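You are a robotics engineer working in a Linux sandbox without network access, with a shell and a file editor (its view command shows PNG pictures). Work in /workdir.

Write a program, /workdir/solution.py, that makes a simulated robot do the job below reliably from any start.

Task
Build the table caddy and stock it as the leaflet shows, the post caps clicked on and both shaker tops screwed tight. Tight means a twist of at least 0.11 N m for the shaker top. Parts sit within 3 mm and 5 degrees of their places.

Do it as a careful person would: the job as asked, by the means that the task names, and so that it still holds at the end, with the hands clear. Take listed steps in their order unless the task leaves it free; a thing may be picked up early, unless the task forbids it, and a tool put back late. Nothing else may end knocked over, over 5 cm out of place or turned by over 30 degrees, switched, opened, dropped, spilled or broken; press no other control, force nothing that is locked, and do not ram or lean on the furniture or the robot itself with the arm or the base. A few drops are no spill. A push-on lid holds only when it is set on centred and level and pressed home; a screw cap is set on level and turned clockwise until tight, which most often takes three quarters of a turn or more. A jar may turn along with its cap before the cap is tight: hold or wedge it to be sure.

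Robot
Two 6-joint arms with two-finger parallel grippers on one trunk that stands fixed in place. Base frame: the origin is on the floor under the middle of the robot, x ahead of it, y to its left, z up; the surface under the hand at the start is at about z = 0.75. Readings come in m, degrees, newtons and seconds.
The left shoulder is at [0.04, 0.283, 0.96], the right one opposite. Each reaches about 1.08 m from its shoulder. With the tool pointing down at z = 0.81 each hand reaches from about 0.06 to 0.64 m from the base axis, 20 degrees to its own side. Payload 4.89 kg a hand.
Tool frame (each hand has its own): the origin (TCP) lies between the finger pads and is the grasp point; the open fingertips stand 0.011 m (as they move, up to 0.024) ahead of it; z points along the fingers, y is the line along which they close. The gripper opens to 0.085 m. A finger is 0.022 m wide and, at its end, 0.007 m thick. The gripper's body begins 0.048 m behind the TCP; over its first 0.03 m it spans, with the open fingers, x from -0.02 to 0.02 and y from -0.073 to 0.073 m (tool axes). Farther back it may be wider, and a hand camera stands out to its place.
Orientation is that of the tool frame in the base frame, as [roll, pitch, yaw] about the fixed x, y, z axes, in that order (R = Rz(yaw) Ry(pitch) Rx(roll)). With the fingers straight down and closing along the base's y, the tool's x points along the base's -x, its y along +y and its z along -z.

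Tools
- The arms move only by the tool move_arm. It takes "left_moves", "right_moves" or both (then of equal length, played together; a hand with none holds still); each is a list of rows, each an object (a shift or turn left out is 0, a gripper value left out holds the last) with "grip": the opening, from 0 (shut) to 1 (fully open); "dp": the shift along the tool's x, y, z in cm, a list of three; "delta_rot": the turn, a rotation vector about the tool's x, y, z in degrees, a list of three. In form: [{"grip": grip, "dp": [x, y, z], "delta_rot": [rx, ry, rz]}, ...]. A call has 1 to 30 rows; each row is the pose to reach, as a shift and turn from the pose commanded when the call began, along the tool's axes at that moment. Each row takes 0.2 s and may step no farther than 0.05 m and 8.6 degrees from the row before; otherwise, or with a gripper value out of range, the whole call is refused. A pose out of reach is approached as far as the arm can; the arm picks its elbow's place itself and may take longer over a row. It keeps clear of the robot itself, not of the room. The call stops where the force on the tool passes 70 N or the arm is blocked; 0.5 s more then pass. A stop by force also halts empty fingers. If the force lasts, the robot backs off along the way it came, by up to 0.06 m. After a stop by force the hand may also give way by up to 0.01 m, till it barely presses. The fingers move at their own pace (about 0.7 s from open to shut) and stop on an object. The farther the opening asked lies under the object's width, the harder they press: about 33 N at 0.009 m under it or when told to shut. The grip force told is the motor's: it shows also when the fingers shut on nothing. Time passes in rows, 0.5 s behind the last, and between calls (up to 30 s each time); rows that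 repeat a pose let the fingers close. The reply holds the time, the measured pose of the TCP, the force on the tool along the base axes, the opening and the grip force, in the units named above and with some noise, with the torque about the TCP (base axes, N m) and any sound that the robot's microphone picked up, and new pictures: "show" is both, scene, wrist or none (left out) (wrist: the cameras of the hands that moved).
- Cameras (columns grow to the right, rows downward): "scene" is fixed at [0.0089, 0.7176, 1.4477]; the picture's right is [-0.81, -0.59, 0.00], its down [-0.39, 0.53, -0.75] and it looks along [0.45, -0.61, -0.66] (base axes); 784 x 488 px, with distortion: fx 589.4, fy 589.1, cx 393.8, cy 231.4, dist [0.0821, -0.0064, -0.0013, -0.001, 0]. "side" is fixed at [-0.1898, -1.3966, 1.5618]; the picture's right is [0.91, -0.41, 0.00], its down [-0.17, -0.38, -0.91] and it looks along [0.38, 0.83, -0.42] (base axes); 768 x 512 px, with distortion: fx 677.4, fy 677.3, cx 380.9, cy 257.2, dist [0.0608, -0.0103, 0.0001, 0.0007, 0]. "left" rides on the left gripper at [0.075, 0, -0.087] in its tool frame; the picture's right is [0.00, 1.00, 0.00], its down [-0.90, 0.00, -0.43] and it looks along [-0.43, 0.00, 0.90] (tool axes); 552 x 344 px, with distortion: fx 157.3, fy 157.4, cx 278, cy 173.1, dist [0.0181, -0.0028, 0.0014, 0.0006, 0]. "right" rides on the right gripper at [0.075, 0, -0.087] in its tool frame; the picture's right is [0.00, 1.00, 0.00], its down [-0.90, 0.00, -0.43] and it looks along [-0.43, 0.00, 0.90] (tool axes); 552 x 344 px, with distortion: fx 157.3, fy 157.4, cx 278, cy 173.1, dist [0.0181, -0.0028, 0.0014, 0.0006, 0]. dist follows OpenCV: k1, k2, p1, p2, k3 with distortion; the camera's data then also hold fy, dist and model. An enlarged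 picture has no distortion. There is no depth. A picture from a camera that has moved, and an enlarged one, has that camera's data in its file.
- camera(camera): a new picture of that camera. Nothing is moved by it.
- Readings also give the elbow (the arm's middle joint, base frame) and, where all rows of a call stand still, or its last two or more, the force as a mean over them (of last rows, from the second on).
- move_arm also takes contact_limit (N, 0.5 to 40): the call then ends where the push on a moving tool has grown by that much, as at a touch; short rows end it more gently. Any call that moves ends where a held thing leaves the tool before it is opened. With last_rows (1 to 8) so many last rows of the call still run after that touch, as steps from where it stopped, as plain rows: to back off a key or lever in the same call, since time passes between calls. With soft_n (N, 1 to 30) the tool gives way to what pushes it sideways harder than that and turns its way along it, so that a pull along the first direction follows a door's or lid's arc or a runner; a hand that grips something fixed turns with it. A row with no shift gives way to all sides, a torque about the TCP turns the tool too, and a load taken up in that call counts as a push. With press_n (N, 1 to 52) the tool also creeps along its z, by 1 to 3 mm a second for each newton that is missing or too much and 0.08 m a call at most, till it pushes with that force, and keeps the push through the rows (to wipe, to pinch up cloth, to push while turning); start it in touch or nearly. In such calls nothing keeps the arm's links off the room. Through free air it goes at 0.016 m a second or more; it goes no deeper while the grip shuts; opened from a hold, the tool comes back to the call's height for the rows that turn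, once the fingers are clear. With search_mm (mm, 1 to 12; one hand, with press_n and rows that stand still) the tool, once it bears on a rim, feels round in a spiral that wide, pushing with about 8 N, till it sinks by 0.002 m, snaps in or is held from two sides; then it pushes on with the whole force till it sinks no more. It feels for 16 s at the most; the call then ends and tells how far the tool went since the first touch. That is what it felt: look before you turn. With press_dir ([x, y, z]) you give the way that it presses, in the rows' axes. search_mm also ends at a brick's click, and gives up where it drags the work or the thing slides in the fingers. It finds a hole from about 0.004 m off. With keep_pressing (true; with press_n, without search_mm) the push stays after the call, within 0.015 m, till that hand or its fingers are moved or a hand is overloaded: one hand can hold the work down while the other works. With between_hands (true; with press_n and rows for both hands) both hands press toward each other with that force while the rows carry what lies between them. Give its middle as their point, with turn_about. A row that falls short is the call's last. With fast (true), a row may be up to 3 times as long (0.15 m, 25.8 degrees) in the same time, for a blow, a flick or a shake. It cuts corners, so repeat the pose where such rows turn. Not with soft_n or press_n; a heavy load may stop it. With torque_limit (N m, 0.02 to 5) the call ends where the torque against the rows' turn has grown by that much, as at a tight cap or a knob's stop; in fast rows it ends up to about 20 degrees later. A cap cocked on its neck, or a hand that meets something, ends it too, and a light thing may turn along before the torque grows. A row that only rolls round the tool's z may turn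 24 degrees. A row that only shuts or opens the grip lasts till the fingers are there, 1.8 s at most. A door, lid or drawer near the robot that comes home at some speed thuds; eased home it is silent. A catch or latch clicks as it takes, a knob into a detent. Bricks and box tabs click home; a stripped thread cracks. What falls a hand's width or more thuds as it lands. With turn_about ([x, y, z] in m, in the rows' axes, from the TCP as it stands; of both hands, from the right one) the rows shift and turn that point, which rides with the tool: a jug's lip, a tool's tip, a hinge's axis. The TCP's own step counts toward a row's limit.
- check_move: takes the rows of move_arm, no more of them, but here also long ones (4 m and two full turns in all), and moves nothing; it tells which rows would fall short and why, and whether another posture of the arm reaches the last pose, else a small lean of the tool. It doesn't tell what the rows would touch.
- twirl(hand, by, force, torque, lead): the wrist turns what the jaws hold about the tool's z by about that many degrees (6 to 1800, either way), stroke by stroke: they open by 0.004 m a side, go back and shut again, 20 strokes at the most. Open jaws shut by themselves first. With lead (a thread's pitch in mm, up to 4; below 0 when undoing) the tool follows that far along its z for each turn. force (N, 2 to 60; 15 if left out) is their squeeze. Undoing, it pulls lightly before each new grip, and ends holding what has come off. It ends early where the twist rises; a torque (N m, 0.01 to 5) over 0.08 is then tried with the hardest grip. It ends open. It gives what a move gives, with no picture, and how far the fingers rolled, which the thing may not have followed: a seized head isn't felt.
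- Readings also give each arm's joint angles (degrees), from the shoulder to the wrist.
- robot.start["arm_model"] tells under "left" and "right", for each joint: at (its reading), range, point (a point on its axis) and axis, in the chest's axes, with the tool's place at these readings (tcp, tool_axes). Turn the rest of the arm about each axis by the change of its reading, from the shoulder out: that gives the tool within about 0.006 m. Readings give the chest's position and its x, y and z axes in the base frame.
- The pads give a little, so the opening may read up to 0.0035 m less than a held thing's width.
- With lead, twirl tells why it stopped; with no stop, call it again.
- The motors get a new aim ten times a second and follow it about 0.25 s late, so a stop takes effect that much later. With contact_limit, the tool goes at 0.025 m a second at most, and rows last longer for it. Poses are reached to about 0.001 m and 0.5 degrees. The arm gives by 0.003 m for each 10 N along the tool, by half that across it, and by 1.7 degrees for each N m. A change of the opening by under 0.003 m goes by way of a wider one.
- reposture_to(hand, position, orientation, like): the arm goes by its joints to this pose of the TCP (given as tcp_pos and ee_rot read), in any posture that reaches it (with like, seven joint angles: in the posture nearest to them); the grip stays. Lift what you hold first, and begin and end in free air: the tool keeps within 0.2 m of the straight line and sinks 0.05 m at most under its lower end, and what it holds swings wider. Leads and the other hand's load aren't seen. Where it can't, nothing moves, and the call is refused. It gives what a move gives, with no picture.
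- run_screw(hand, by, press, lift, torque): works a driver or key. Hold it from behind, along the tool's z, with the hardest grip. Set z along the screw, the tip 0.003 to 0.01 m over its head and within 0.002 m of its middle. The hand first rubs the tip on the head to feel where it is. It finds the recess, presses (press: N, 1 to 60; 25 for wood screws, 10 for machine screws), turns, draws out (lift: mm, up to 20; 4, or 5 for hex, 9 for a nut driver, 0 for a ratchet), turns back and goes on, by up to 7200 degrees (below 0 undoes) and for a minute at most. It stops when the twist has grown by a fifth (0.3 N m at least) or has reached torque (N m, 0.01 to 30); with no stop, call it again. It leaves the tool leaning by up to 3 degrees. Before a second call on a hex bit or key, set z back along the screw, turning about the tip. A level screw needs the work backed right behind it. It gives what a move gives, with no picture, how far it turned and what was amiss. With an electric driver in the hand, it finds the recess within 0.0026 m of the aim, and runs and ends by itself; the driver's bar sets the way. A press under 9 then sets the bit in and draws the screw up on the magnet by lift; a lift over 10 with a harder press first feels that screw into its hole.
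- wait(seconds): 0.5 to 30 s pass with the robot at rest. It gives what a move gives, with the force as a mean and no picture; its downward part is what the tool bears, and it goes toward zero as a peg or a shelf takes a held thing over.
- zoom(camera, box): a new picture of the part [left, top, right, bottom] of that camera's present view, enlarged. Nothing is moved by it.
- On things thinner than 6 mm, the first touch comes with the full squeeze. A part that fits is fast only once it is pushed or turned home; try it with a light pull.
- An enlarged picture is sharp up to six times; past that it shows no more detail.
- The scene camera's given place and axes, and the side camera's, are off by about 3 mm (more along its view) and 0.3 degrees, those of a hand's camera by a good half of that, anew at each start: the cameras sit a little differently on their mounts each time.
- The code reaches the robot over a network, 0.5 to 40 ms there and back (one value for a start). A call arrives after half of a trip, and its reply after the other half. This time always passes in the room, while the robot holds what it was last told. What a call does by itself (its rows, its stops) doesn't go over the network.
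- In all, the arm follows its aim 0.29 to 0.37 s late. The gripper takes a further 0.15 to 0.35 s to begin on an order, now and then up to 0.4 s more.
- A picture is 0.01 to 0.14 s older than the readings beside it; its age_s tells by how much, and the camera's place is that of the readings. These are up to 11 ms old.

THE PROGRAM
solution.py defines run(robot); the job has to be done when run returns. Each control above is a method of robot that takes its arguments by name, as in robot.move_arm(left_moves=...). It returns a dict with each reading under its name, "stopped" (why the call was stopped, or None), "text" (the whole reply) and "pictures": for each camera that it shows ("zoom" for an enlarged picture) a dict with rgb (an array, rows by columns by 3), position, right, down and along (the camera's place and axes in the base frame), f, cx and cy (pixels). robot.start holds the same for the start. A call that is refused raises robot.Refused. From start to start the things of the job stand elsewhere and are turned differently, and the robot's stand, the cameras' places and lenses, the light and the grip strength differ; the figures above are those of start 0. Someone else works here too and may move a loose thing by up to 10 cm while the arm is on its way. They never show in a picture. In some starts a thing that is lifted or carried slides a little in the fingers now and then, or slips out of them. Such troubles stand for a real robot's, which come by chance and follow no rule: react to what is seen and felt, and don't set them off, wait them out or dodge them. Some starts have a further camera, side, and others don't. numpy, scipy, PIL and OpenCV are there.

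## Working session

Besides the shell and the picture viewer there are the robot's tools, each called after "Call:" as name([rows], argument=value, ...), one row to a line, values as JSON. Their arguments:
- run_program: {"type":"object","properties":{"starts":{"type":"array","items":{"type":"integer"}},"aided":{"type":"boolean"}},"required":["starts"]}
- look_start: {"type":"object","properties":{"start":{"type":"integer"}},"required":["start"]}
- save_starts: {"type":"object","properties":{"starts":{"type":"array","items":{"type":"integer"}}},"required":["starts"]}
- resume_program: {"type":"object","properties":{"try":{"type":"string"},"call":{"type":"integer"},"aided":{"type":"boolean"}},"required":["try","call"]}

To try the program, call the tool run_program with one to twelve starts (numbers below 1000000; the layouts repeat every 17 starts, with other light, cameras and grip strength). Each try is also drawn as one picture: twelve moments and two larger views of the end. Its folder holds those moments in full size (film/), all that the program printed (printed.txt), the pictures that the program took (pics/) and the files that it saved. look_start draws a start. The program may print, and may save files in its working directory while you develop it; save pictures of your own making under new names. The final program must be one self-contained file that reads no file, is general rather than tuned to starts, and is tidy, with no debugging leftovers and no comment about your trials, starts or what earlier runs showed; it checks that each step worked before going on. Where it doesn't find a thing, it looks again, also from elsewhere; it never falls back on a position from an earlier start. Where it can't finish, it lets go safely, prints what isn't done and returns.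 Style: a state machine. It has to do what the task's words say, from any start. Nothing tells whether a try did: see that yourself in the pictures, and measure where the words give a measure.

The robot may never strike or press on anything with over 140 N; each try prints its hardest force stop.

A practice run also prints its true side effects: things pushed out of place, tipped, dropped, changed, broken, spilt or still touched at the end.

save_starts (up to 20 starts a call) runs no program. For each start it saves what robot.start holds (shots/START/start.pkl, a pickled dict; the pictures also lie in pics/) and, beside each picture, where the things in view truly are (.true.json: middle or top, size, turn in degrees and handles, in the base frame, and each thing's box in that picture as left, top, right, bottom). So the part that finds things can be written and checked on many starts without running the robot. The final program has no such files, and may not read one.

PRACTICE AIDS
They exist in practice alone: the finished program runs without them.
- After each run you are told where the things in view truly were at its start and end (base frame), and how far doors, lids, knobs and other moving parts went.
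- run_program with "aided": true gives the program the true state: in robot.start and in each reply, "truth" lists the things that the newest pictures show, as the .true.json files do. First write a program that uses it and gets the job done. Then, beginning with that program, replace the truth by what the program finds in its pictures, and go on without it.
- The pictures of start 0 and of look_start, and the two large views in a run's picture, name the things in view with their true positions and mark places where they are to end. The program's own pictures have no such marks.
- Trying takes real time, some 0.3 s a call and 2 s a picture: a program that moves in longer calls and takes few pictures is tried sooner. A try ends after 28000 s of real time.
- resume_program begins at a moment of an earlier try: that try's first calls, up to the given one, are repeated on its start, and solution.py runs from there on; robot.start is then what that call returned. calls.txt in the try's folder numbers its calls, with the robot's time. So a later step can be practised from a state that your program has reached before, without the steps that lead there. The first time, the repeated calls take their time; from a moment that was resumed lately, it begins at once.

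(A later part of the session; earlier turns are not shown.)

```bash
cd /workdir; cat dev/src/80_fitter.py dev/src/90_job.py
```

```text
# ------------------------------------------------------------- fitting the parts

SLOT_LEVELS = {LONG: (55,), END: (55,), HANDLE: (27.5,), DIVIDER: (55, 27.5)}
POCKET = np.array([86, 27, 0]) * MM
PITCH, TIGHT_TWIST = 2.55 * MM, 0.18


class Fitter(Hands):
    """The joints of the caddy: slots, click caps and threads; and setting right what sits askew."""

    def strain(self, arm):
        """The upward push on a held board, and its twist in its own plane, about the TCP and about its foot."""
        normal, height = arm.load.pose[:3, 1], (arm.tcp - arm.load.pose)[:3, 3] * Z
        return np.array([arm.force[2], arm.moment @ normal, (arm.moment + np.cross(height, arm.force)) @ normal])

    def thread(self, arm, tool, level):
        """Lower a board past the level where it enters a slot, feeling round if it catches.  Gives the tool pose that fits."""
        if arm.ease(moved(tool, (level + 2) * MM * Z), 4) < 4 * MM:
            arm.hold(arm.aim)
            calm, height, catches, fitting = self.strain(arm), 2.0, 0, tool
            while catches < 14:
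                height -= 1.1
                arm.hold(moved(fitting, (level + height) * MM * Z))
                push, *twists = self.strain(arm) - calm
                if push > 2.5 or np.abs(twists).min() > 0.13:
                    height, catches = min(height + 2.6, 1.6), catches + 1
                    fitting = moved(tool, at(spin(Z, 137.5 * catches), 0.35 * math.sqrt(catches) * MM * X))
                elif height < -3:
                    return fitting
        raise Trouble(f"the {arm.load.kind.name} does not enter its slots")

    def slide_in(self, arm, tool):
        for level in SLOT_LEVELS[arm.load.kind]:
            tool = self.thread(arm, tool, level)
        self.lower(arm, tool, 6)

    def click_on(self, arm, tool):
        """Press a cap on to its stud till it is heard to snap."""
        if arm.ease(moved(tool, 0.011 * Z), 4) < 4 * MM:
            for limit in (25, 35):
                heard = len(self.link.heard)
                arm.ease(moved(tool, -0.0004 * limit * Z), limit, step=0.002)
                if any("snap" in sound or "click" in sound for sound in self.link.heard[heard:]):
                    arm.follow(tool)
                    return
        raise Trouble("the post cap did not click on")

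    def free_arc(self, arm, top, grasp, seat):
        """The tool pose at which the longest clockwise stroke begins that the hand has room for on a top, and its degrees."""
        tools = seat @ spin(Z, np.arange(0, -360, -7.5)) @ grasp.tool
        free = arm.slack(tools) > 3
        if free.any():
            free[free] = self.sweep_gap(hand(grasp.width + 0.007), tools[free], Z, (0, 0.01, 0.04), [top]) > 2.5 * MM
        lengths = [np.argmin(np.append(np.roll(free, -k), False)) for k in range(len(free))]
        return tools[np.argmax(lengths)], min(7.5 * (max(lengths) - 1), 120)

    def settings(self, arm, part, grasp, seat):
        if part.kind is not TOP:
            return super().settings(arm, part, grasp, seat)
        tool, degrees = self.free_arc(arm, part, SETTING_GRASPS[TOP][0], self.pocket_axis(seat))
        if degrees < 40 or tilt(grasp.tool) < 165 or arm.slack(moved(tool, 0.12 * Z)) < 2:
            return np.zeros((0, 4, 4)), np.zeros(0)
        tool = turned(tool, swing(at(tool @ inv(grasp.tool), Z) - at(tool @ inv(grasp.tool), 0 * Z), Z), tool[:3, 3])
        return moved(tool, seat[:3, 3] - (tool @ inv(grasp.tool))[:3, 3])[None], np.array([150 / degrees])

    def pocket_axis(self, seat):
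        """A top's seat moved to the middle of its pocket, where the pot has room to turn till it wedges."""
        x, y, z = (inv(self.base.pose) @ seat)[:3, 3]
        return self.base.pose @ shift(*np.sign((x, y, 0)) * POCKET + z * Z)

    def set_on_neck(self, arm, tool):
        """Rest a top on its pot's neck, where the thread takes it."""
        if arm.ease(moved(tool, 0.014 * Z), 3) > 4 * MM or not 0.001 < arm.ease(tool, 3, step=0.002) < 0.013:
            raise Trouble("the shaker top does not rest on its pot")
        arm.play([arm.aim] * 8, press_n=4)
        arm.follow(arm.aim)

    def stroke(self, arm, start, degrees, step):
        """Turn a top clockwise under a light press; from the first resistance on, by small steps.  Tells whether it is tight."""
        def pressed(turn, depth):
            return moved(start, -(depth + PITCH * turn / 360) * Z) @ spin(Z, turn)

        rows = [pressed(turn, 3 * MM) for turn in (0, *np.arange(0, degrees, step), degrees)]
        if arm.play([*rows, pressed(degrees, 0)], torque_limit=0.13):
            return False
        for turn in np.arange(angle_between(start, arm.tcp), degrees, 2):
            arm.hold(pressed(turn, 1.5 * MM))
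            if arm.moment[2] > TIGHT_TWIST:
                arm.hold(arm.aim)
                if arm.moment[2] > 0.8 * TIGHT_TWIST:
                    return True
        arm.follow(pressed(degrees, 0))
        return False

    def screw_tight(self, arm, pot, seat):
        """Screw the held top home, stroke by stroke.  The pot turns along at the end, till its pocket wedges it."""
        top, grasp = arm.load, SETTING_GRASPS[TOP][0]
        start, degrees = self.free_arc(arm, top, grasp, self.pocket_axis(seat))
        tight, turned_by = self.stroke(arm, arm.aim, degrees, 6), degrees
        arm.follow(moved(arm.aim, (start @ inv(grasp.tool) - top.pose)[:3, 3] * (1, 1, 0)))
        while not tight:
            if turned_by > 1300:
                raise Trouble("the shaker top does not get tight")
            arm.grip(grasp.width + 0.007)
            arm.play([blend(arm.aim, start, share) for share in np.linspace(0, 1, 2 + int(degrees / 7.5))[1:]] + [start])
            arm.grip(0)
            top.grasp = grasp
            tight, turned_by = self.stroke(arm, start, degrees, 6 if turned_by + degrees < 450 else 3), turned_by + degrees
        self.turn_back(arm, pot)

    def turn_back(self, arm, pot):
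        """With the tight top in the fingers, turn its wedged pot square again and slide it to its seat."""
        top, nominal = arm.load, self.base.pose @ pot.seat
        arm.follow(arm.tcp @ spin(Z, -2))
        view = self.peek(arm, at(pot.pose, 0.06 * Z), 0.04)
        starts = [moved(nominal, (top.pose - nominal)[:3, 3] * (1, 1, 0)) @ spin(Z, turn) for turn in range(-36, 1, 9)]
        result = best_fit(pot.kind.shape, starts, [view], freedom((1, 1, 0.3), (0.01, 0.01, 5)), self.screens(pot), (8, 5, 3))
        goal = moved(nominal @ inv(result.pose) @ arm.tcp, (result.pose - nominal)[2, 3] * Z)
        arm.follow(pose(goal[:3, :3], arm.tcp[:3, 3]), goal)

    def nudge(self, part, seat):
        """Grip a part where it stands in the caddy, and shift it to its seat."""
        plan = self.plan(part, seat)
        if plan is None:
            raise Trouble(f"the {part.kind.name} is out of place and cannot be gripped")
        self.seize(plan, part)
        goal = min(seat @ turns(part.kind) @ part.grasp.tool, key=lambda T: angle_between(T, plan.tool))
        plan.arm.ease(moved(goal, (plan.arm.aim - goal)[2, 3] * Z + 0.4 * MM * Z), 8, step=0.001)
        self.release(plan.arm)
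        self.withdraw(plan.arm)

    def drag(self, pack, seat):
        """Press two fingertips on a pack's top, and slide it to its seat."""
        error = inv(seat) @ pack.pose
        outward = 1.5 * MM * np.sign(pack.seat[1, 3]) * Y
        start = pose(error[:3, :3], error[:3, 3] * (1, 0.5, 0) + outward)
        tools = seat @ start @ spin(Z, np.array([90, 270])) @ pinch((0, 0, pack.kind.shape.high[2] / MM), 60, 0).tool
        options = [(arm, tool) for arm in self.handiest(pack.middle) for tool in tools[np.argsort(self.effort(arm, tools))]
                   if min(arm.slack(tool), arm.slack(moved(tool, 0.12 * Z))) > 2
                   and self.sweep_gap(hand(0.06), tool[None], Z, np.arange(0, 0.1, 0.016), [pack])[0] > 0.6 * MM]
        if not options:
            raise Trouble(f"the {pack.kind.name} is out of place and cannot be reached")
        arm, tool = options[0]
        self.travel(arm, self.stand_off(hand(0.06), tool, Z, 0.014), 0.06)
        if arm.ease(moved(tool, -2 * MM * Z), 3) < 7 * MM:
            arm.play([arm.aim] * 6, press_n=7)
            way = seat[:3, :3] @ (-error[:3, 3] * (1, 1, 0))
            goal = moved(turned(arm.aim, turn_between(pack.pose, seat) * Z, arm.aim[:3, 3]), way + 0.6 * MM * unit(way))
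            arm.follow(goal, step=0.001, rest=2, press_n=7)
            arm.follow(moved(arm.aim, 6 * MM * Z))
        self.withdraw(arm)


# ---------------------------------------------------------------------- the job

class Job(Fitter):
    """The state machine.  Each state is a method that does its work and returns the next state."""

    MOST_TROUBLES, MOST_FAILURES = 30, 6

    def __init__(self, robot):
        super().__init__(robot)
        self.part = self.seat = None
        self.askew, self.passed, self.troubles = [], 0, 0

    def run(self):
        state = self.survey
        while state:
            try:
                state = state()
            except Trouble as trouble:
                print(f"Trouble: {trouble}.")
                self.troubles += 1
                state = None if state == self.stop else self.recover if self.troubles < self.MOST_TROUBLES else self.stop
        self.report()

    def open_seats(self, step):
        return [(kind, seat) for kind, seat in step if not any(part.seat is seat for part in self.parts)]

    def holder(self):
        return next((arm for arm in self.arms if arm.load), None)

    def pot_under(self, seat):
        return min((part for part in self.parts if part.kind in POTS and not part.loose), key=lambda pot: norm((pot.seat - seat)[:3, 3]))

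    def target(self):
        """Where the part at hand is to go, in the base frame of the robot; None if it is only to be moved aside."""
        if self.seat is not None and self.part.kind is TOP:
            return self.pot_under(self.seat).pose @ shift(z=TIGHT * MM)
        return None if self.seat is None else self.base.pose @ self.seat

    def survey(self):
        """Find the base, and at first also all else."""
        for arm in self.arms:
            arm.follow(moved(arm.aim, max(1.12 - arm.aim[2, 3], 0) * Z))
        views, heights = self.find_base()
        if len(self.parts) > 1:
            return self.carry if self.holder() else self.choose
        self.take_stock(views, heights)
        return self.count

    def count(self):
        """Look closely at each loose part, and look again for those that are missing."""
        while suspects := [part for part in self.loose(*KIT) if not part.sure]:
            self.study(min(suspects, key=lambda part: norm(part.middle - self.handiest(part.middle)[0].aim[:3, 3])))
        for kind, number in KIT.items():
            while len(self.loose(kind)) < number:
                self.seek(kind)
        return self.choose

    def choose(self):
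        """Pick the next part and its seat, in the order of the leaflet; a step that is complete is inspected first."""
        self.part = self.seat = None
        for number, step in enumerate(STEPS):
            options = [(part, seat) for kind, seat in self.open_seats(step) for part in self.loose(kind) or [self.seek(kind)]]
            if options:
                self.part, self.seat = min(options, key=lambda option: (option[0].failures, tilt(option[0].pose) < 12))
                return self.take
            if number == self.passed:
                return self.inspect
        return self.stop

    def hindrance(self, part, target):
        """A loose part that leans on this one, or stands where this one is to go."""
        for other in self.loose(*KIT):
            leans = tilt(other.pose) > tilt(part.pose) + 12 and other.gap(part, 0.003) < 0.002
            blocks = target is not None and other.gap(Part(part.kind, target), 0.003) < 0.002
            if other is not part and (leans or blocks):
                return other
        return None

    def take(self):
        """Pick up the part at hand; if something is in the way, that is moved aside first."""
        part = self.part = self.confirm(self.part)
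        target = self.target()
        hindrance = self.hindrance(part, target)
        plan = None if hindrance else (target is not None and self.plan(part, target)) or self.detour(part, target)
        if plan:
            self.seize(plan, part)
            self.withdraw(plan.arm)
            return self.carry
        neighbours = [other for other in self.loose(*KIT) if other is not part and other.gap(part, 0.08) < 0.08]
        part.failures += 1
        if part.failures > self.MOST_FAILURES or not (hindrance or neighbours):
            raise Trouble(f"the hand cannot get at the {part.kind.name}")
        self.part, self.seat = hindrance or min(neighbours, key=lambda other: other.gap(part, 0.08)), None
        return self.take

    def carry(self):
        """Bring the part over its seat; if the grasp does not allow that, put it down or hand it over."""
        arm, part, target = self.holder(), self.part, self.target()
        if target is not None and (tool := self.setting(arm, target)) is not None:
            self.hover(arm, tool)
            return self.fit
        self.refit_load(arm)
        if (tool := self.resting(arm, part, part.grasp)) is not None:
            self.put_down(arm, tool)
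            part.failures += 1
            return self.choose
        if target is None or not (meeting := self.meeting(arm, part, part.grasp, target)):
            raise Trouble(f"the {part.kind.name} cannot be brought to its place")
        self.hand_over(arm, *meeting)
        return self.carry

    def fit(self):
        """Measure the part in the fingers, and join it to the caddy."""
        arm, part = self.holder(), self.part
        watcher = None
        if part.kind in (*BOARDS, *PACKS) or part.failures:
            watcher = self.watch(part, apply(self.base.pose, [(a * POST[0] * MM, b * POST[1] * MM, STUD * MM) for a, b in CORNERS]))
        if watcher:
            self.refit_base(self.caddy_views(watcher))
        self.refit_load(arm, watcher)
        target = self.target()
        tool = self.setting(arm, target)
        if tool is None or angle_between(tool, arm.aim) > 20:
            return self.carry
        arm.follow(moved(tool, (arm.aim - tool)[2, 3] * Z))
        if part.kind in BOARDS:
            self.slide_in(arm, tool)
        elif part.kind is CAP:
            self.click_on(arm, tool)
        elif part.kind is TOP:
            self.set_on_neck(arm, tool)
            self.screw_tight(arm, self.pot_under(self.seat), target)
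        else:
            self.lower(arm, tool)
        self.release(arm)
        part.seat, part.pose, part.failures = self.seat, self.base.pose @ self.seat, 0
        self.withdraw(arm)
        return self.choose

    def inspect(self):
        """Check the step that was just completed, and all parts in the caddy that may have shifted."""
        views, newest, self.askew = self.view_caddy(), [kind for kind, _ in STEPS[self.passed]], []
        for part in [part for part in self.parts if part.seat is not None and part.kind in (*newest, DIVIDER, *POTS, *PACKS)]:
            if not self.examine(part, views) and part.kind in newest:
                part.seat, part.sure = None, False
                raise Trouble(f"the {part.kind.name} is not on its seat")
            error = inv(self.base.pose @ part.seat) @ part.pose
            if part.kind in (DIVIDER, *POTS, *PACKS) and (norm(error[:2, 3]) > 2 * MM or abs(heading(error)) > 3):
                self.askew.append(part)
        if any(part.failures < 3 for part in self.askew):
            return self.adjust
        self.passed += 1
        return self.choose

    def adjust(self):
        """Set right the parts that the inspection found askew."""
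        for part in self.askew:
            part.failures += 1
            (self.drag if part.kind in PACKS else self.nudge)(part, self.base.pose @ part.seat)
            part.pose = self.base.pose @ part.seat
        return self.inspect

    def recover(self):
        """Get both hands clear, and put in doubt what was believed of the part at hand."""
        for arm in self.arms:
            if arm.load and not arm.load.loose:
                self.release(arm)
            arm.grip(0 if arm.load else min(arm.width + 0.006, OPEN))
            self.withdraw(arm)
        if self.part:
            self.part.failures += 1
            self.part.sure = bool(self.holder())
            if self.part.failures > self.MOST_FAILURES:
                return self.stop
        if not self.base.sure:
            return self.survey
        if self.holder():
            return self.carry
        return self.take if self.part in self.parts and self.part.loose else self.choose

    def stop(self):
        """Put down whatever is held, and draw both hands clear."""
        for arm in self.arms:
            if arm.load:
                tool = self.resting(arm, arm.load, arm.load.grasp)
                if tool is not None:
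                    self.hover(arm, tool)
                arm.ease(moved(arm.aim, (TABLE - arm.load.hull[:, 2].min() - 0.003) * Z), 3)
                self.release(arm)
            self.withdraw(arm)
        for arm in self.arms:
            self.park(arm)

    def report(self):
        undone = [f"a {kind.name} is not fitted" for step in STEPS for kind, _ in self.open_seats(step)]
        undone += [f"a {part.kind.name} may be askew" for part in self.askew]
        print("Not done: " + "; ".join(undone) + "." if undone else "The caddy is built and stocked.")


def run(robot):
    Job(robot).run()
```

```bash
cd /workdir; cat dev/src/10_geom.py dev/src/20_shape.py dev/src/30_parts.py
```

```text
"""Build the table caddy and stock it as its leaflet shows.

The program is a state machine (class Job).  It finds every part by fitting a
model of it to pictures from the hand cameras, plans grasps and paths against a
model of the table, and checks each step by sight and touch before it goes on.
Lengths are in metres, except in the drawings of the shapes, which are in mm.
"""
import collections
import functools
import itertools
import math

import cv2
import numpy as np
from scipy import ndimage
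from scipy.spatial import ConvexHull
from scipy.spatial.transform import Rotation

MM = 1e-3
X, Y, Z = np.eye(3)
TABLE = 0.75


class Trouble(Exception):
    """A step did not go as planned; the state machine decides what follows."""


# ------------------------------------------------------------------ geometry

def unit(v):
    v = np.asarray(v, float)
    return v / (np.linalg.norm(v, axis=-1, keepdims=True) + 1e-12)


def norm(v):
    return np.linalg.norm(v, axis=-1)


def pose(R=np.eye(3), p=(0, 0, 0)):
    """The 4 x 4 pose (or stack of poses) with axes R and origin p."""
    R, p = np.asarray(R, float), np.asarray(p, float)
    T = np.zeros(np.broadcast_shapes(R.shape[:-2], p.shape[:-1]) + (4, 4))
    T[..., :3, :3], T[..., :3, 3], T[..., 3, 3] = R, p, 1
    return T


def shift(x=0.0, y=0.0, z=0.0):
    return pose(p=(x, y, z))


def rotation(rotvec):
    return Rotation.from_rotvec(rotvec).as_matrix()


def spin(axis, degrees):
    """A turn (or stack of turns) about an axis through the origin."""
    return pose(rotation(np.radians(degrees)[..., None] * np.asarray(axis, float)))


def inv(T):
    R = np.swapaxes(T[..., :3, :3], -1, -2)
    return pose(R, -(R @ T[..., :3, 3:])[..., 0])


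def apply(T, points):
    """Points (N x 3) carried by a pose, or by each of a stack of poses."""
    return np.asarray(points) @ np.swapaxes(T[..., :3, :3], -1, -2) + T[..., None, :3, 3]


def at(T, point):
    return T[..., :3, :3] @ np.asarray(point, float) + T[..., :3, 3]


def moved(T, by):
    """The pose shifted along the axes that it is given in."""
    return pose(T[..., :3, :3], T[..., :3, 3] + by)


def turned(T, rotvec, about):
    """The pose turned (radians) about a point."""
    R = rotation(rotvec)
    return pose(R @ T[..., :3, :3], (R @ (T[..., :3, 3] - about)[..., None])[..., 0] + about)


def trued(T):
    """The pose without the rounding errors that its axes have gathered."""
    return frame(T[:3, 1], T[:3, 2], T[:3, 3])


def turn_between(A, B):
    """The rotation vector (radians) that takes the axes of A to those of B."""
    return Rotation.from_matrix(B[..., :3, :3] @ np.swapaxes(A[..., :3, :3], -1, -2)).as_rotvec()


def angle_between(A, B):
    return np.degrees(norm(turn_between(A, B)))


def blend(A, B, share):
    share = np.asarray(share, float)[..., None]
    return pose(rotation(share * turn_between(A, B)) @ A[:3, :3], A[:3, 3] + share * (B[:3, 3] - A[:3, 3]))


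def swing(a, b):
    """The shortest rotation vector that takes direction a to direction b."""
    axis = np.cross(a, b)
    return unit(axis) * np.arctan2(norm(axis), np.sum(a * b, -1))[..., None]


def tilt(T):
    return np.degrees(np.arccos(np.clip(T[..., 2, 2], -1, 1)))


def heading(T):
    return math.degrees(math.atan2(T[1, 0], T[0, 0]))


def frame(y, z, origin):
    x, z = unit(np.cross(y, z)), unit(z)
    return pose(np.stack([x, np.cross(z, x), z], -1), origin)


DOWN = pose(np.diag([-1.0, 1.0, -1.0]))


# -------------------------------------------------------------------- shapes

class Shape:
    """A rigid body: solids for hiding and collision, edge samples for fitting.

    An edge sample is a point on the core line of a rounded edge, with the
    edge's direction, the normals of its two faces and its radius."""

    def __init__(self, spacing=4.0):
        self.spacing, self.solids, self._samples = spacing, [], []

    def edge(self, start, end, a, b, radius=0.3):
        start, end, a, b = (np.array(v, float) for v in (start, end, a, b))
        count = max(2, int(norm(end - start) / self.spacing))
        for share in np.arange(1, count + 1) / (count + 1):
            core = start + share * (end - start) - radius * (a + b) / (1 + a @ b)
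            self._samples.append([*core * MM, *unit(end - start), *a, *b, radius * MM])

    def rim(self, centre, r, a, b, radius=0.3, arc=(0, 360)):
        """A circular edge; a and b are the normals of its faces as (outward, upward)."""
        count = max(2, int(math.radians(arc[1] - arc[0]) * r / self.spacing))
        for R in spin(Z, arc[0] + (np.arange(count) + 0.5) / count * (arc[1] - arc[0]))[:, :3, :3]:
            na, nb = R @ unit([a[0], 0, a[1]]), R @ unit([b[0], 0, b[1]])
            core = np.array(centre) + r * R[:, 0] - radius * (na + nb) / (1 + na @ nb)
            self._samples.append([*core * MM, *R[:, 1], *na, *nb, radius * MM])

    def solid(self, low, high, corner=0.0):
        """A box whose upright edges are rounded by corner."""
        low, high = np.minimum(low, high) * MM, np.maximum(low, high) * MM
        self.solids.append(((low + high) / 2, (high - low) / 2, corner * MM))

    def block(self, low, high, corner=0.3, radius=0.3, ends=(-1, 1)):
        """A solid with its edges: the upright ones, and the rims at the given ends."""
        self.solid(low, high, corner if corner > 1 else 0)
        low, high = np.minimum(low, high).astype(float), np.maximum(low, high).astype(float)
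        middle, half = (low + high) / 2, (high - low) / 2
        for k, (a, b) in enumerate([(X, Y), (Y, -X), (-X, -Y), (-Y, X)]):
            upright = middle + (a + b) * half
            self.edge(upright - half * Z, upright + half * Z, a, b, corner)
            for end in ends:
                side, reach = middle + (a + end * Z) * half, b * (half - corner)
                if norm(reach) > 0.5:
                    self.edge(side - reach, side + reach, a, end * Z, radius)
                if corner > 1:
                    self.rim(upright - corner * (a + b) + end * half * Z, corner, (1, 0), (0, end),
                             radius, (90 * k, 90 * k + 90))

    def cylinder(self, r, bottom, top, radius=0.3, ends=(-1, 1), x=0.0, y=0.0):
        self.block((x - r, y - r, bottom), (x + r, y + r, top), r, radius, ends)

    def plate(self, outline, thickness, radius=0.4):
        """The edges of a board with this anticlockwise outline in x and z."""
        points = np.array([(x, 0, z) for x, z in outline], float)
        normals = np.cross(Y, unit(np.roll(points, -1, 0) - points))
        for k, start in enumerate(points):
            for side in (-Y, Y):
                self.edge(start + side * thickness / 2, points[(k + 1) % len(points)] + side * thickness / 2,
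                          normals[k], side, radius)
            if np.cross(normals[k - 1], normals[k])[1] < -0.9:
                self.edge(start - Y * thickness / 2, start + Y * thickness / 2, normals[k - 1], normals[k], radius)

    def add(self, other, offset):
        offset = np.array(offset) * MM
        self._samples += [[*(sample[:3] + offset), *sample[3:]] for sample in other._samples]
        self.solids += [(centre + offset, half, corner) for centre, half, corner in other.solids]

    def finish(self):
        samples = np.array(self._samples)
        self.core, self.along, self.a, self.b = (samples[:, k:k + 3] for k in (0, 3, 6, 9))
        self.radius, self.outward = samples[:, 12], unit(self.a + self.b)
        self.skin = self.core + self.radius[:, None] * self.outward
        self.low = np.min([centre - half for centre, half, _ in self.solids], 0)
        self.high = np.max([centre + half for centre, half, _ in self.solids], 0)
        self.middle, self.reach = (self.low + self.high) / 2, norm(self.high - self.low) / 2
        self.hull = self.skin[ConvexHull(self.skin).vertices]
        self.probes = np.vstack([self._frame_of(*solid) for solid in self.solids]).astype(np.float32)
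        return self

    def _frame_of(self, centre, half, corner):
        """Points along the twelve edges of a solid."""
        lines = [np.linspace(-h, h, 2 + int(2 * h / MM / max(4, self.spacing))) for h in half]
        points = np.vstack([np.stack(np.meshgrid(*(line if j == k else line[[0, -1]] for j, line in enumerate(lines))), -1).reshape(-1, 3)
                            for k in range(3)])
        inner = np.clip(points[:, :2], corner - half[:2], half[:2] - corner)
        points[:, :2] = inner + corner * unit(points[:, :2] - inner)
        return centre + points

    def distance(self, points):
        """The signed distance of points (in the shape's frame) from its solids."""
        best = np.full(points.shape[:-1], np.inf, np.float32)
        for centre, half, corner in self.solids:
            x, y, z = (np.abs(points[..., k] - np.float32(centre[k])) - np.float32(half[k] - corner * (k < 2))
                       for k in range(3))
            side = np.hypot(np.maximum(x, 0), np.maximum(y, 0)) + np.minimum(np.maximum(x, y), 0) - np.float32(corner)
            best = np.minimum(best, np.hypot(np.maximum(side, 0), np.maximum(z, 0)) + np.minimum(np.maximum(side, z), 0))
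        return best

    def nearest(self, points, limit):
        """For each set of points, its least distance from the solids, up to a limit."""
        near = np.all((points > self.low - limit) & (points < self.high + limit), -1)
        distances = np.full(near.shape, limit, np.float32)
        distances[near] = self.distance(points[near])
        return np.minimum(distances.min(-1), limit)

    def gap(self, other, poses, limit):
        """The gap to another shape at each of its poses in this one's frame, up to a limit."""
        gaps, back = np.full(len(poses), limit), inv(poses)
        near = (self.distance(at(poses, other.middle)) < other.reach + limit) & (other.distance(at(back, self.middle)) < self.reach + limit)
        if near.any():
            gaps[near] = np.minimum(self.nearest(apply(poses[near].astype(np.float32), other.probes), limit),
                                    other.nearest(apply(back[near].astype(np.float32), self.probes), limit))
        return gaps

    def hides(self, eye, points):
        """Which of the points the solids hide from the eye."""
        hidden = np.zeros(len(points), bool)
        ray = eye - points
        ray = np.where(np.abs(ray) < 1e-9, 1e-9, ray)
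        for centre, half, corner in self.solids:
            start, half = points - centre, half - 0.2 * MM
            first, second = (-half - start) / ray, (half - start) / ray
            enter, leave = np.minimum(first, second).max(1), np.maximum(first, second).min(1)
            if corner:
                r = math.hypot(half[0] - corner, half[1] - corner) + corner - 0.3 * MM
                a, b = np.sum(ray[:, :2] ** 2, 1), np.sum(start[:, :2] * ray[:, :2], 1)
                root = np.sqrt(np.maximum(b * b - a * (np.sum(start[:, :2] ** 2, 1) - r * r), 0))
                enter, leave = np.maximum(enter, (-b - root) / a), np.minimum(leave, (-b + root) / a)
            hidden |= np.maximum(enter, 0) < np.minimum(leave, 1)
        return hidden

    def contour(self, eye):
        """Edge points as the eye sees them, their normals, which show, and which are outline."""
        sight = eye - self.core
        front_a, front_b = (np.sum(n * sight, 1) > self.radius for n in (self.a, self.b))
        grazing = unit(np.cross(self.along, sight))
        grazing *= np.sign(np.sum(grazing * self.outward, 1))[:, None]
        outline = front_a != front_b
        normals = np.where(outline[:, None], grazing, self.outward)
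        points = self.core + self.radius[:, None] * normals
        return points, normals, outline | (front_a & front_b & (self.radius < 2.5 * MM)), outline



# ------------------------------------------------------------ the kit's parts

POST = (114, 54.5)
FLOOR, WALL, STUD = 18, 73, 81
SHOULDER, TIGHT, NECK = 64.3, 66.2, 78
CORNERS = list(itertools.product((-1, 1), repeat=2))


def base_shape():
    shape = Shape()
    shape.block((-125, -65.8, 0), (125, 65.8, FLOOR), corner=1, radius=1, ends=(1,))
    for a, b in CORNERS:
        for u0, v0, u1, v1 in [(-4.25, -4.25, 9, 9), (-9, 3, -4.25, 9), (3, -9, 9, -4.25), (-9, -9, -3, -3)]:
            shape.block((a * (POST[0] + u0), b * (POST[1] + v0), FLOOR), (a * (POST[0] + u1), b * (POST[1] + v1), WALL), ends=(1,))
        shape.cylinder(3.45, WALL, STUD, radius=1.9, ends=(1,), x=a * POST[0], y=b * POST[1])
    return shape.finish()


def board_shape(right_half):
    """A board from the right half of its outline, which runs from the foot to the top."""
    shape = Shape()
    shape.plate(right_half + [(-x, z) for x, z in reversed(right_half)], 5)
    shape.solid((-max(right_half)[0], -2.5, 0), (max(right_half)[0], 2.5, 55))
    return shape


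def handle_shape():
    shape = board_shape([(111, 0), (111, 27.5), (117, 27.5), (117, 0), (127, 0), (127, 55), (61.5, 55), (61.5, 27.5),
                         (55.5, 27.5), (55.5, 55), (47.5, 55), (47.5, 135), (32.5, 150)])
    shape.plate([(-35, 112), (-35, 136), (35, 136), (35, 112)], 5)
    shape.solid((-47.5, -2.5, 55), (47.5, 2.5, 139))
    shape.solid((-39, -2.5, 139), (39, 2.5, 150))
    return shape.finish()


def pot_shape(neck, top, bore=None):
    shape = Shape(3)
    shape.block((-20.4, -20.4, 0), (20.4, 20.4, SHOULDER), corner=5.8, radius=0.7)
    if top > NECK:
        shape.rim((0, 0, SHOULDER), bore, (-1, 0), (0, 1))
        shape.solid((-neck, -neck, SHOULDER), (neck, neck, top), neck)
    else:
        shape.cylinder(neck, SHOULDER, top, radius=0.4 if bore else 1.4, ends=(1,))
        if bore:
            shape.rim((0, 0, top), bore, (-1, 0), (0, 1))
    return shape.finish()


def lid_shape(r, side, crown, top, bore, crease):
    """A cylinder, bored from below, that tapers to a flat crown."""
    shape, slope = Shape(2), (top - side, r - crown)
    shape.cylinder(r, 0, side, ends=(-1,))
    shape.rim((0, 0, 0), bore, (-1, 0), (0, -1))
    shape.rim((0, 0, side), r, (1, 0), slope)
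    shape.rim((0, 0, top), crown, slope, (0, 1), radius=crease)
    shape.solid((-crown, -crown, side), (crown, crown, top), crown)
    return shape.finish()


def box_shape(length, width, height, radius=0.5, spacing=5):
    shape = Shape(spacing)
    shape.block((-length / 2, -width / 2, 0), (length / 2, width / 2, height), corner=radius, radius=radius)
    return shape.finish()


def rack_shape(boards):
    """The rack with its cheeks; with boards, as it looks when full."""
    shape = Shape(6)
    shape.block((-129.5, -108.5, 0), (129.5, 108.5, 8), ends=(1,))
    for kind, x, y in RACK:
        if boards:
            shape.add(kind.shape, (x, y, 8))
        else:
            for side in (-1, 1):
                shape.solid((x - 34, y + side * 3.5, 8), (x + 34, y + side * 10, 21))
    return shape.finish()


class Kind:
    """A kind of thing: its shape, its colour, and the size of the blob that it makes from above.

    A colour is given by the middle and width of log(red / green) and log(blue / green), and by bounds
    on the log brightness, all taken relative to the room."""

    def __init__(self, name, shape, colour, blob, tint=0.5, flips=()):
        self.name, self.shape, self.colour, self.blob, self.tint = name, shape, colour, blob * MM, tint
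        self.flips = np.array([turned(np.eye(4), np.radians(flip), shape.middle) for flip in [0 * Z, *flips]])
        inside = np.random.default_rng(0).uniform(shape.low, shape.high, (20000, 3))
        self.inside = inside[shape.distance(inside) < -1.5 * MM][:40]
        self.sparse, gaps = [], np.ones(len(shape.skin))
        while len(self.sparse) < 110:
            self.sparse.append(gaps.argmax())
            gaps = np.minimum(gaps, norm(shape.skin - shape.skin[gaps.argmax()]))

    def righted(self, T):
        """Of the poses that look the same as T, the most upright."""
        return T @ self.flips[np.argmin(tilt(T @ self.flips).round())]


WALNUT, OAK = (0.25, 0.08, -0.14, 0.1, -9, 9), (0.21, 0.08, -0.34, 0.1, -9, 9)
SLATE = (-0.1, 0.05, 0.12, 0.06, -9, 9)
BASE = Kind("base", base_shape(), WALNUT, 60)
MAT = Kind("mat", box_shape(258, 258, 8, spacing=8), SLATE, 90)
LONG = Kind("long board", board_shape([(109.5, 0), (109.5, 55)]).finish(), OAK, 30, flips=[180 * Y])
END = Kind("end board", board_shape([(50, 0), (50, 55), (3, 55), (3, 27.5)]).finish(), OAK, 25)
HANDLE = Kind("handle", handle_shape(), OAK, 40)
DIVIDER = Kind("divider", board_shape([(3, 27.5), (3, 0), (51.5, 0), (51.5, 55)]).finish(), WALNUT, 25)
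CAP = Kind("post cap", lid_shape(12, 10.8, 8.3, 14.5, 3.7, 2.6), (0.2, 0.12, -0.9, 0.3, -9, 9), 8)
TOP = Kind("shaker top", lid_shape(17.5, 13.2, 14.55, 16.3, 14, 0.3), (-0.02, 0.06, 0.06, 0.08, 0.15, 9), 10)
SALT = Kind("salt pot", pot_shape(13.1, NECK, 10.8), (0, 0.05, 0.03, 0.06, 0.2, 9), 15)
PEPPER = Kind("pepper pot", pot_shape(13.1, NECK, 10.8), (0, 0.12, 0.05, 0.12, -9, -0.1), 15, tint=0.2)
CHILLI = Kind("chilli pot", pot_shape(16.7, 76.7), (0.72, 0.3, -0.02, 0.14, -9, 9), 15)
PICKS = Kind("toothpick pot", pot_shape(13, 80, 15), (-0.4, 0.15, 0.33, 0.13, -9, 9), 15)
WAD = Kind("napkin wad", box_shape(104, 38, 104), (0.04, 0.04, -0.05, 0.05, 0.1, 9), 22, flips=[90 * Y, 180 * Y, 270 * Y])
CARTON = Kind("sugar carton", box_shape(101.8, 38.9, 67.5), (-0.49, 0.13, -0.35, 0.13, -9, 9), 22, flips=[180 * Y])
RACK = [(DIVIDER, -68, -86), (DIVIDER, 68, -86), (END, -68, -43), (END, 68, -43), (LONG, 0, 0), (LONG, 0, 43), (HANDLE, 0, 86)]
EMPTY_RACK = Kind("rack", rack_shape(False), SLATE, 70)
FULL_RACK = Kind("rack", rack_shape(True), (0.22, 0.08, -0.3, 0.14, -9, 9), 70)
FULL_RACK.inside = np.vstack([kind.inside[:8] + np.array([x, y, 8]) * MM for kind, x, y in RACK])
FLAT, POTS, LIDS = (BASE, MAT, EMPTY_RACK, FULL_RACK), (SALT, PEPPER, CHILLI, PICKS), (CAP, TOP)
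BOARDS, PACKS = (LONG, END, HANDLE, DIVIDER), (WAD, CARTON)


def seat(x, y, z=FLOOR, yaw=0):
    return shift(x * MM, y * MM, z * MM) @ spin(Z, yaw)


# The leaflet's steps; each lists its parts with their seats in the frame of the base.
STEPS = [
    [(LONG, seat(0, b * POST[1])) for b in (1, -1)],
    [(END, seat(a * POST[0], 0, yaw=90)) for a in (1, -1)],
    [(HANDLE, seat(0, 0))],
    [(DIVIDER, seat(a * 58.5, 0, yaw=90)) for a in (1, -1)],
    [(CAP, seat(a * POST[0], b * POST[1], WALL)) for a, b in CORNERS],
    [(kind, seat(a * 84.4, b * 25.6)) for kind, (a, b) in zip((SALT, CHILLI, PEPPER, PICKS), CORNERS)],
    [(TOP, seat(a * 84.4, -25.6, FLOOR + TIGHT)) for a in (-1, 1)],
    [(CARTON, seat(0, -27.25)), (WAD, seat(0, 27.25))]]
```

```bash
cd /workdir; cat dev/src/60_world.py dev/src/67_finder.py
```

```text
# ------------------------------------------------------- the model of the table

class Part:
    """A thing on the table: where it is believed to be, whether that is sure, how it is held, and on which seat it sits."""

    def __init__(self, kind, T):
        self.kind, self.pose, self.sure, self.grasp, self.seat, self.failures = kind, T, False, None, None, 0

    @property
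    def loose(self):
        return self.seat is None and self.kind not in FLAT

    @property
    def held(self):
        return inv(self.grasp.tool)

    @property
    def middle(self):
        return at(self.pose, self.kind.shape.middle)

    @property
    def hull(self):
        return apply(self.pose, self.kind.shape.hull)

    def gap(self, other, limit):
        return self.kind.shape.gap(other.kind.shape, (inv(self.pose) @ other.pose)[None], limit)[0]


def footprint(points, margin):
    """The cells of GRID that lie under the points' convex hull, grown by a margin (or shrunk, if that is negative)."""
    mask = np.zeros(GRID.shape[:2], np.uint8)
    cv2.fillConvexPoly(mask, cv2.convexHull(np.column_stack(cells(points)[::-1]).astype(np.int32)), 1)
    outside, inside = (cv2.distanceTransform(image, cv2.DIST_L2, 5) * CELL for image in (1 - mask, mask))
    return outside - inside <= margin


class World:
    """The parts, the clutter around them and the two arms; it tells how much room a move has."""

    LAYERS = 84

    def __init__(self, arms):
        self.arms, self.parts, self.heights, self.clutter = arms, [], np.zeros(GRID.shape[:2]), None
        self.note_relief()

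    def other(self, arm):
        return self.arms[arm is self.arms[0]]

    def shapes(self, *ignore):
        return [(part.kind.shape, part.pose) for part in self.parts if part not in ignore]

    def note_relief(self, heights=np.nan):
        """Whatever rises from the table is clutter, unless a known part accounts for it."""
        self.heights = np.where(np.isnan(heights), self.heights, heights)
        clutter = self.heights.copy()
        for part in self.parts:
            if part.kind is not MAT:
                own = footprint(part.hull, 0.02) & (self.heights < part.hull[:, 2].max() - TABLE + 0.03)
                clutter[own] = 0
                self.heights[own & part.sure] = 0
        clutter = ndimage.grey_opening(np.where(clutter > 0.018, clutter, 0), 3)
        if not np.array_equal(clutter, self.clutter):
            leaflet = np.maximum.accumulate((clutter > 0.15) & (GRID[..., 0] > 0.62))
            filled = np.arange(self.LAYERS) * CELL < np.maximum(clutter, 0.25 * leaflet)[..., None]
            filled[0, 0, 0] = True
            self.clutter, self.room = clutter, (ndimage.distance_transform_edt(~filled) * CELL - CELL / 2).astype(np.float32)

    def free_spots(self, part):
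        """Level places with room all round for the part, those that suit both arms first."""
        radius, levels = norm(part.kind.shape.high[:2]), np.zeros(GRID.shape[:2])
        table = np.vstack([thing.hull for thing in self.parts if thing.kind in FLAT])
        free = footprint(table, -radius - 0.01) & (self.room[..., 0] > radius + 0.03)
        for thing in self.parts:
            if thing.kind is MAT:
                inside = footprint(thing.hull, -radius - 0.004)
                free &= inside | ~footprint(thing.hull, radius + 0.008)
                levels[inside] = MAT.shape.high[2]
            elif thing is not part:
                free &= ~footprint(thing.hull, radius + 0.02)
        spots = (GRID + levels[..., None] * Z)[::5, ::5][free[::5, ::5]]
        return spots[np.argsort(norm(spots - (0.44, 0, TABLE)))]

    def room_at(self, points):
        """The distance of points from the table and the clutter."""
        above = points[..., 2] - TABLE
        layer = np.clip(np.round(above / CELL).astype(int), 0, self.LAYERS - 1)
        return np.minimum(above, self.room[(*cells(points), layer)] + np.maximum(above - self.LAYERS * CELL, 0))

    def gap(self, body, poses, ignore=(), limit=0.03):
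        """For each tool pose, the least gap between the body and the things on the table, up to a limit."""
        gaps = np.full(len(poses), limit)
        for shape, offset in body:
            placed = poses @ offset
            gaps = np.minimum(gaps, self.room_at(apply(placed, np.vstack([shape.probes[::5], shape.hull]))).min(-1))
            for obstacle, T in self.shapes(*ignore):
                gaps = np.minimum(gaps, obstacle.gap(shape, inv(T) @ placed, limit))
        return gaps

    def elbow_room(self, arm, body, poses, other_pose=None, limit=0.04):
        """For each tool pose, the least gap to the other arm, and from this arm's limbs to the clutter."""
        other = self.other(arm)
        there = other.aim if other_pose is None else other_pose
        mine, theirs = arm.limbs(poses), other.limbs(there)
        gaps = np.minimum(norm(mine[:, :, None] - theirs).min((1, 2)) - 2 * LIMB, self.room_at(mine).min(1) - LIMB)
        for shape, offset in body:
            gaps = np.minimum(gaps, shape.nearest(apply(inv(poses @ offset), theirs), LIMB + limit) - LIMB)
        for obstacle, T in other.body():
            gaps = np.minimum(gaps, obstacle.nearest((mine - (there @ T)[:3, 3]) @ (there @ T)[:3, :3], LIMB + limit) - LIMB)
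            for shape, offset in body:
                gaps = np.minimum(gaps, obstacle.gap(shape, inv(there @ T) @ poses @ offset, limit))
        return gaps

    def route(self, arm, goal, width=None):
        """Legs that take the arm to the goal: up, across clear of everything, and down.  None if there is no way."""
        start, body, loads = arm.aim, arm.body(max(arm.width, width or 0)), [a.load for a in self.arms]
        ends = np.minimum(self.gap(body, np.stack([start, goal]), loads), self.elbow_room(arm, body, np.stack([start, goal])))
        if ends[1] < 3 * MM:
            return None
        for margin, detour in itertools.product((0.028, 0.012), (False, True)):
            for height in [0, *np.arange(0.88, 1.2, 0.04)]:
                up, over = (moved(T, Z * max(height - T[2, 3], 0)) for T in (start, goal))
                vias = [pose(arm.rest[:3, :3], [*arm.rest[:2, 3], max(up[2, 3], over[2, 3])])] * detour
                across = [arm.arc(A, B) for A, B in itertools.pairwise([up, *vias, over])]
                legs = [(arm.arc(start, up), min(ends[0], margin) - 2 * MM), (np.concatenate(across), margin),
                        (arm.arc(over, goal), min(ends[1], margin) - 2 * MM)]
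                if (all(arm.slack(leg).min() > min(0, arm.slack(start)) - 0.01 for leg, _ in legs)
                        and all(self.gap(body, leg, loads).min() > least for leg, least in legs)
                        and all(self.elbow_room(arm, body, leg).min() > least for leg, least in legs)):
                    return [legs[0][0]] * int(up[2, 3] > start[2, 3]) + across + [legs[2][0]] * int(over[2, 3] > goal[2, 3])
        return None


# ------------------------------------------------------ keeping track of the parts

KIT = {CARTON: 1, WAD: 1, CHILLI: 1, PICKS: 1, SALT: 1, PEPPER: 1, TOP: 2, CAP: 4}
SWEEPS = (0.53, 0.4, 0.66)


class Finder(Body):
    """Finding the parts, and measuring how they lie: on the table, in the hand and in the caddy."""

    def __init__(self, robot):
        super().__init__(robot)
        self.base = Part(BASE, spin(Z, -90))
        self.parts = self.world.parts
        self.parts.append(self.base)

    def loose(self, *kinds):
        return [part for part in self.parts if part.loose and part.kind in kinds]

    def screens(self, part):
        """What may hide a part: all others but those that are merely suspected."""
        return self.world.shapes(part, *(other for other in self.loose(*KIT) if not other.sure))

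    def sweep(self, x, y=None):
        """Look down from a row of places across the whole table, or about y.  Gives the pictures and the relief."""
        rows = [(arm, 0.04 + arm.side * np.arange(-0.04, 0.61, 0.08)) for arm in self.arms]
        if y is not None:
            rows = [(self.handiest((x, y))[0], y + np.arange(-0.2, 0.21, 0.08))]
        sweeps = []
        for arm, ys in rows:
            self.park(self.world.other(arm))
            R = (spin(Z, 90 * arm.side) @ DOWN)[:3, :3]
            poses = pose(R, np.outer(ys, Y) + (x, 0, 1.24) - R @ CAMERA[:3, 3])
            sweeps.append([])
            for T in poses[arm.slack(poses) > 2]:
                self.travel(arm, T, rest=2)
                sweeps[-1].append(self.zoom(arm, (140, 0, 416, 172)))
            if y is None:
                arm.camera.cast = np.median(np.vstack([view.hues[::4, 150:400:4, :2] for view in sweeps[-1]]), (0, 1))
        heights = relief(sweeps)
        self.world.note_relief(heights)
        return sum(sweeps, []), heights

    def move_caddy(self, T):
        """Take the base to be at a new pose, with all that sits on it."""
        change, self.base.pose = T @ inv(self.base.pose), T
        for part in self.parts:
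            if part.seat is not None:
                part.pose = change @ part.pose

    def find_base(self):
        """Sweep the table till the base is found.  Gives the last sweep."""
        before = self.base.pose
        for x in SWEEPS:
            views, heights = self.sweep(x)
            for _, T in detect(BASE, views, heights, [], 2):
                self.move_caddy(min(T, T @ spin(Z, 180), key=lambda S: angle_between(S, before)))
                self.world.note_relief()
                result = self.calibrate(self.base)
                if result.support > 0.35:
                    self.move_caddy(result.pose)
                    self.base.sure = True
                    return views, heights
        raise Trouble("the base is not to be seen")

    def take_stock(self, views, heights):
        """Put on the model what a sweep shows of the rack, the mat and the loose parts."""
        for _, T in detect(FULL_RACK, views, heights, [], 3)[:1]:
            T = fit(FULL_RACK.shape, T, facing(views, T[:3, 3], 6), freedom((4, 4, 0.3), (0.01, 0.01, 2)), (), (6, 4, 3, 2)).pose
            self.parts += [Part(EMPTY_RACK, T), *(Part(kind, T @ seat(x, y, 8)) for kind, x, y in RACK)]
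        self.parts += [Part(MAT, T) for _, T in detect(MAT, views, heights, [], 1)]
        for kind, count in KIT.items():
            taken = [(part.kind.shape, part.pose) for part in self.parts if part.loose]
            self.parts += [Part(kind, T) for _, T in detect(kind, views, heights, taken, count + 4)[:count]]
        self.world.note_relief()

    def study(self, part):
        """Look closely at a loose part from two sides.  If it is not there, it is struck from the model."""
        kind, views = part.kind, []
        radius = max(0.05, kind.shape.reach * (0.75 if kind in BOARDS else 1) + 0.012)
        points = apply(part.pose, kind.inside[:8]) * (1, 1, 0) + part.hull[:, 2].max() * Z
        for side in (1, -1):
            if kind in BOARDS and tilt(part.pose) < 45:
                directions = [way for way in bearings((62,), 15) if side * way @ part.pose[:3, 1] > 0.35]
            else:
                directions = [way for way in OVERHEAD if all(way @ unit(view.eye - part.middle) < 0.92 for view in views)]
            arm = self.go_to_see(points, radius, directions, (0.26, 0.33), [part])
            views += [self.peek(arm, part.middle, radius)] if arm else []
        if views:
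            result = identify(kind, part.pose, views, self.screens(part))
            part.pose = result.pose
            rivals = [other for other in self.parts if other is not part and other.kind not in FLAT and other.gap(part, MM) < -5 * MM]
            part.sure = (result.support > 0.42 and result.count > 30 and not any(other.sure for other in rivals)
                         and (kind in BOARDS or colouring(kind, part.pose, views) > 0.25))
        for phantom in rivals if part.sure else [part]:
            self.parts.remove(phantom)
        self.world.note_relief()
        return part.sure

    def seek(self, kind, near=None):
        """Sweep the table, first near a point, till a further part of the kind is found and confirmed."""
        rows, misses = [(x, None) for x in SWEEPS], []
        if near is not None:
            rows.insert(0, (np.clip(near[0], *SWEEPS[1:]), np.clip(near[1], -0.4, 0.4)))
        for row in rows:
            views, heights = self.sweep(*row)
            taken = [(part.kind.shape, part.pose) for part in self.parts if part.kind not in FLAT and (part.sure or part.kind is kind)]
            suspects = [Part(kind, T) for _, T in detect(kind, views, heights, taken, 9)]
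            for part in [part for part in suspects if all(norm(part.middle - miss) > 0.015 for miss in misses)][:3]:
                misses.append(part.middle)
                self.parts.append(part)
                if self.study(part):
                    return part
        raise Trouble(f"a {kind.name} is not to be found")

    def confirm(self, part):
        """The part, measured afresh if there is any doubt; or another of its kind, if it has gone."""
        if part.sure or self.study(part):
            return part
        found = self.seek(part.kind, part.middle)
        found.failures = part.failures
        return found

    def still_there(self, arm, part, point):
        """Whether a last look, from where the hand is, shows the part's edges near a point where they are expected."""
        view = self.peek(arm, point, 0.05)
        result = fit(part.kind.shape, part.pose, [view], freedom((2, 2, 0.1), (0.1, 0.1, 2)), self.screens(part), (10, 6, 4, 3))
        return result.count < 12 or (result.support > 0.3 and norm(at(result.pose @ inv(part.pose), point) - point) < 2.5 * MM)

    def caddy_views(self, arm):
        return [self.peek(arm, at(self.base.pose, (x, 0, 0.055)), 0.095) for x in (-0.065, 0.065)]

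    def refit_base(self, views):
        result = fit(BASE.shape, self.base.pose, views, freedom((2, 2, 0.05), (0.01, 0.01, 1)), self.screens(self.base), (12, 8, 5, 3, 3))
        if result.support < 0.25:
            self.base.sure = False
            raise Trouble("the base is not where it was")
        self.move_caddy(result.pose)

    def refit_load(self, arm, watcher=None):
        """Measure how the load sits in the fingers, by the hand's own camera and by that of a watching arm."""
        part = arm.load
        shape, lookers = part.kind.shape, [looker for looker in (arm, watcher) if looker]
        views = [self.peek(looker, part.middle, shape.reach + 0.012) for looker in lookers]
        free = freedom((3, 0.3, 3), (0.2, 3, 0.2), arm.tcp)
        starts = [part.pose, breed(part.kind, part.pose[None], views, 2 * free, resting=False)[1]]
        result = best_fit(shape, starts, views, free, self.screens(part), (14, 8, 5, 3))
        if result.support > 0.3:
            part.pose, part.grasp = result.pose, part.grasp._replace(tool=inv(result.pose) @ arm.tcp)

    def watch(self, part, also=np.zeros((0, 3))):
        """Bring the free hand's camera to where it sees a face of the held part, and some further points.  Gives its arm, if any."""
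        points = np.vstack([apply(part.pose, part.kind.inside[:8]), also])
        directions = ASLANT[np.abs(ASLANT @ part.pose[:3, 1]) > 0.35]
        return self.go_to_see(points, 0.09, directions, (0.32, 0.42), [part, self.base])

    def view_caddy(self):
        """Pictures of the caddy from both sides of its handle; the base's pose is brought up to date."""
        views, all_round = [], np.vstack([bearings((66,), 15), bearings((55,), 15)])
        for side in (1, -1):
            points = apply(self.base.pose, [(x, side * 0.03, 0.09) for x in (-0.1, -0.075, 0.075, 0.1)])
            directions = all_round[side * all_round @ self.base.pose[:3, 1] > 0.25]
            arm = self.go_to_see(points, 0.09, directions, (0.3, 0.38), [part for part in self.parts if not part.loose])
            views += self.caddy_views(arm) if arm else []
        self.refit_base(views)
        return views

    def examine(self, part, views):
        """Measure a part in the caddy.  Tells whether it is there at all."""
        nominal = self.base.pose @ part.seat
        starts = [nominal]
        if part.kind in POTS:
            starts += [nominal @ spin(Z, turn) for turn in (-30, -12, 12, 30)]
        elif part.kind is DIVIDER:
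            starts += [nominal @ spin(Z, turn) for turn in (-7, 7)]
        if part.kind in (*POTS, *PACKS):
            starts += [nominal @ shift(x * MM, y * MM) for x, y in ((4, 0), (-4, 0), (0, 4), (0, -4))]
        result = best_fit(part.kind.shape, starts, views, freedom((2, 2, 1), (0.05, 0.05, 3), nominal), self.screens(part), (7, 5, 3, 2))
        if result.count > 20:
            part.pose = result.pose
        return result.count <= 20 or result.support > 0.3
```

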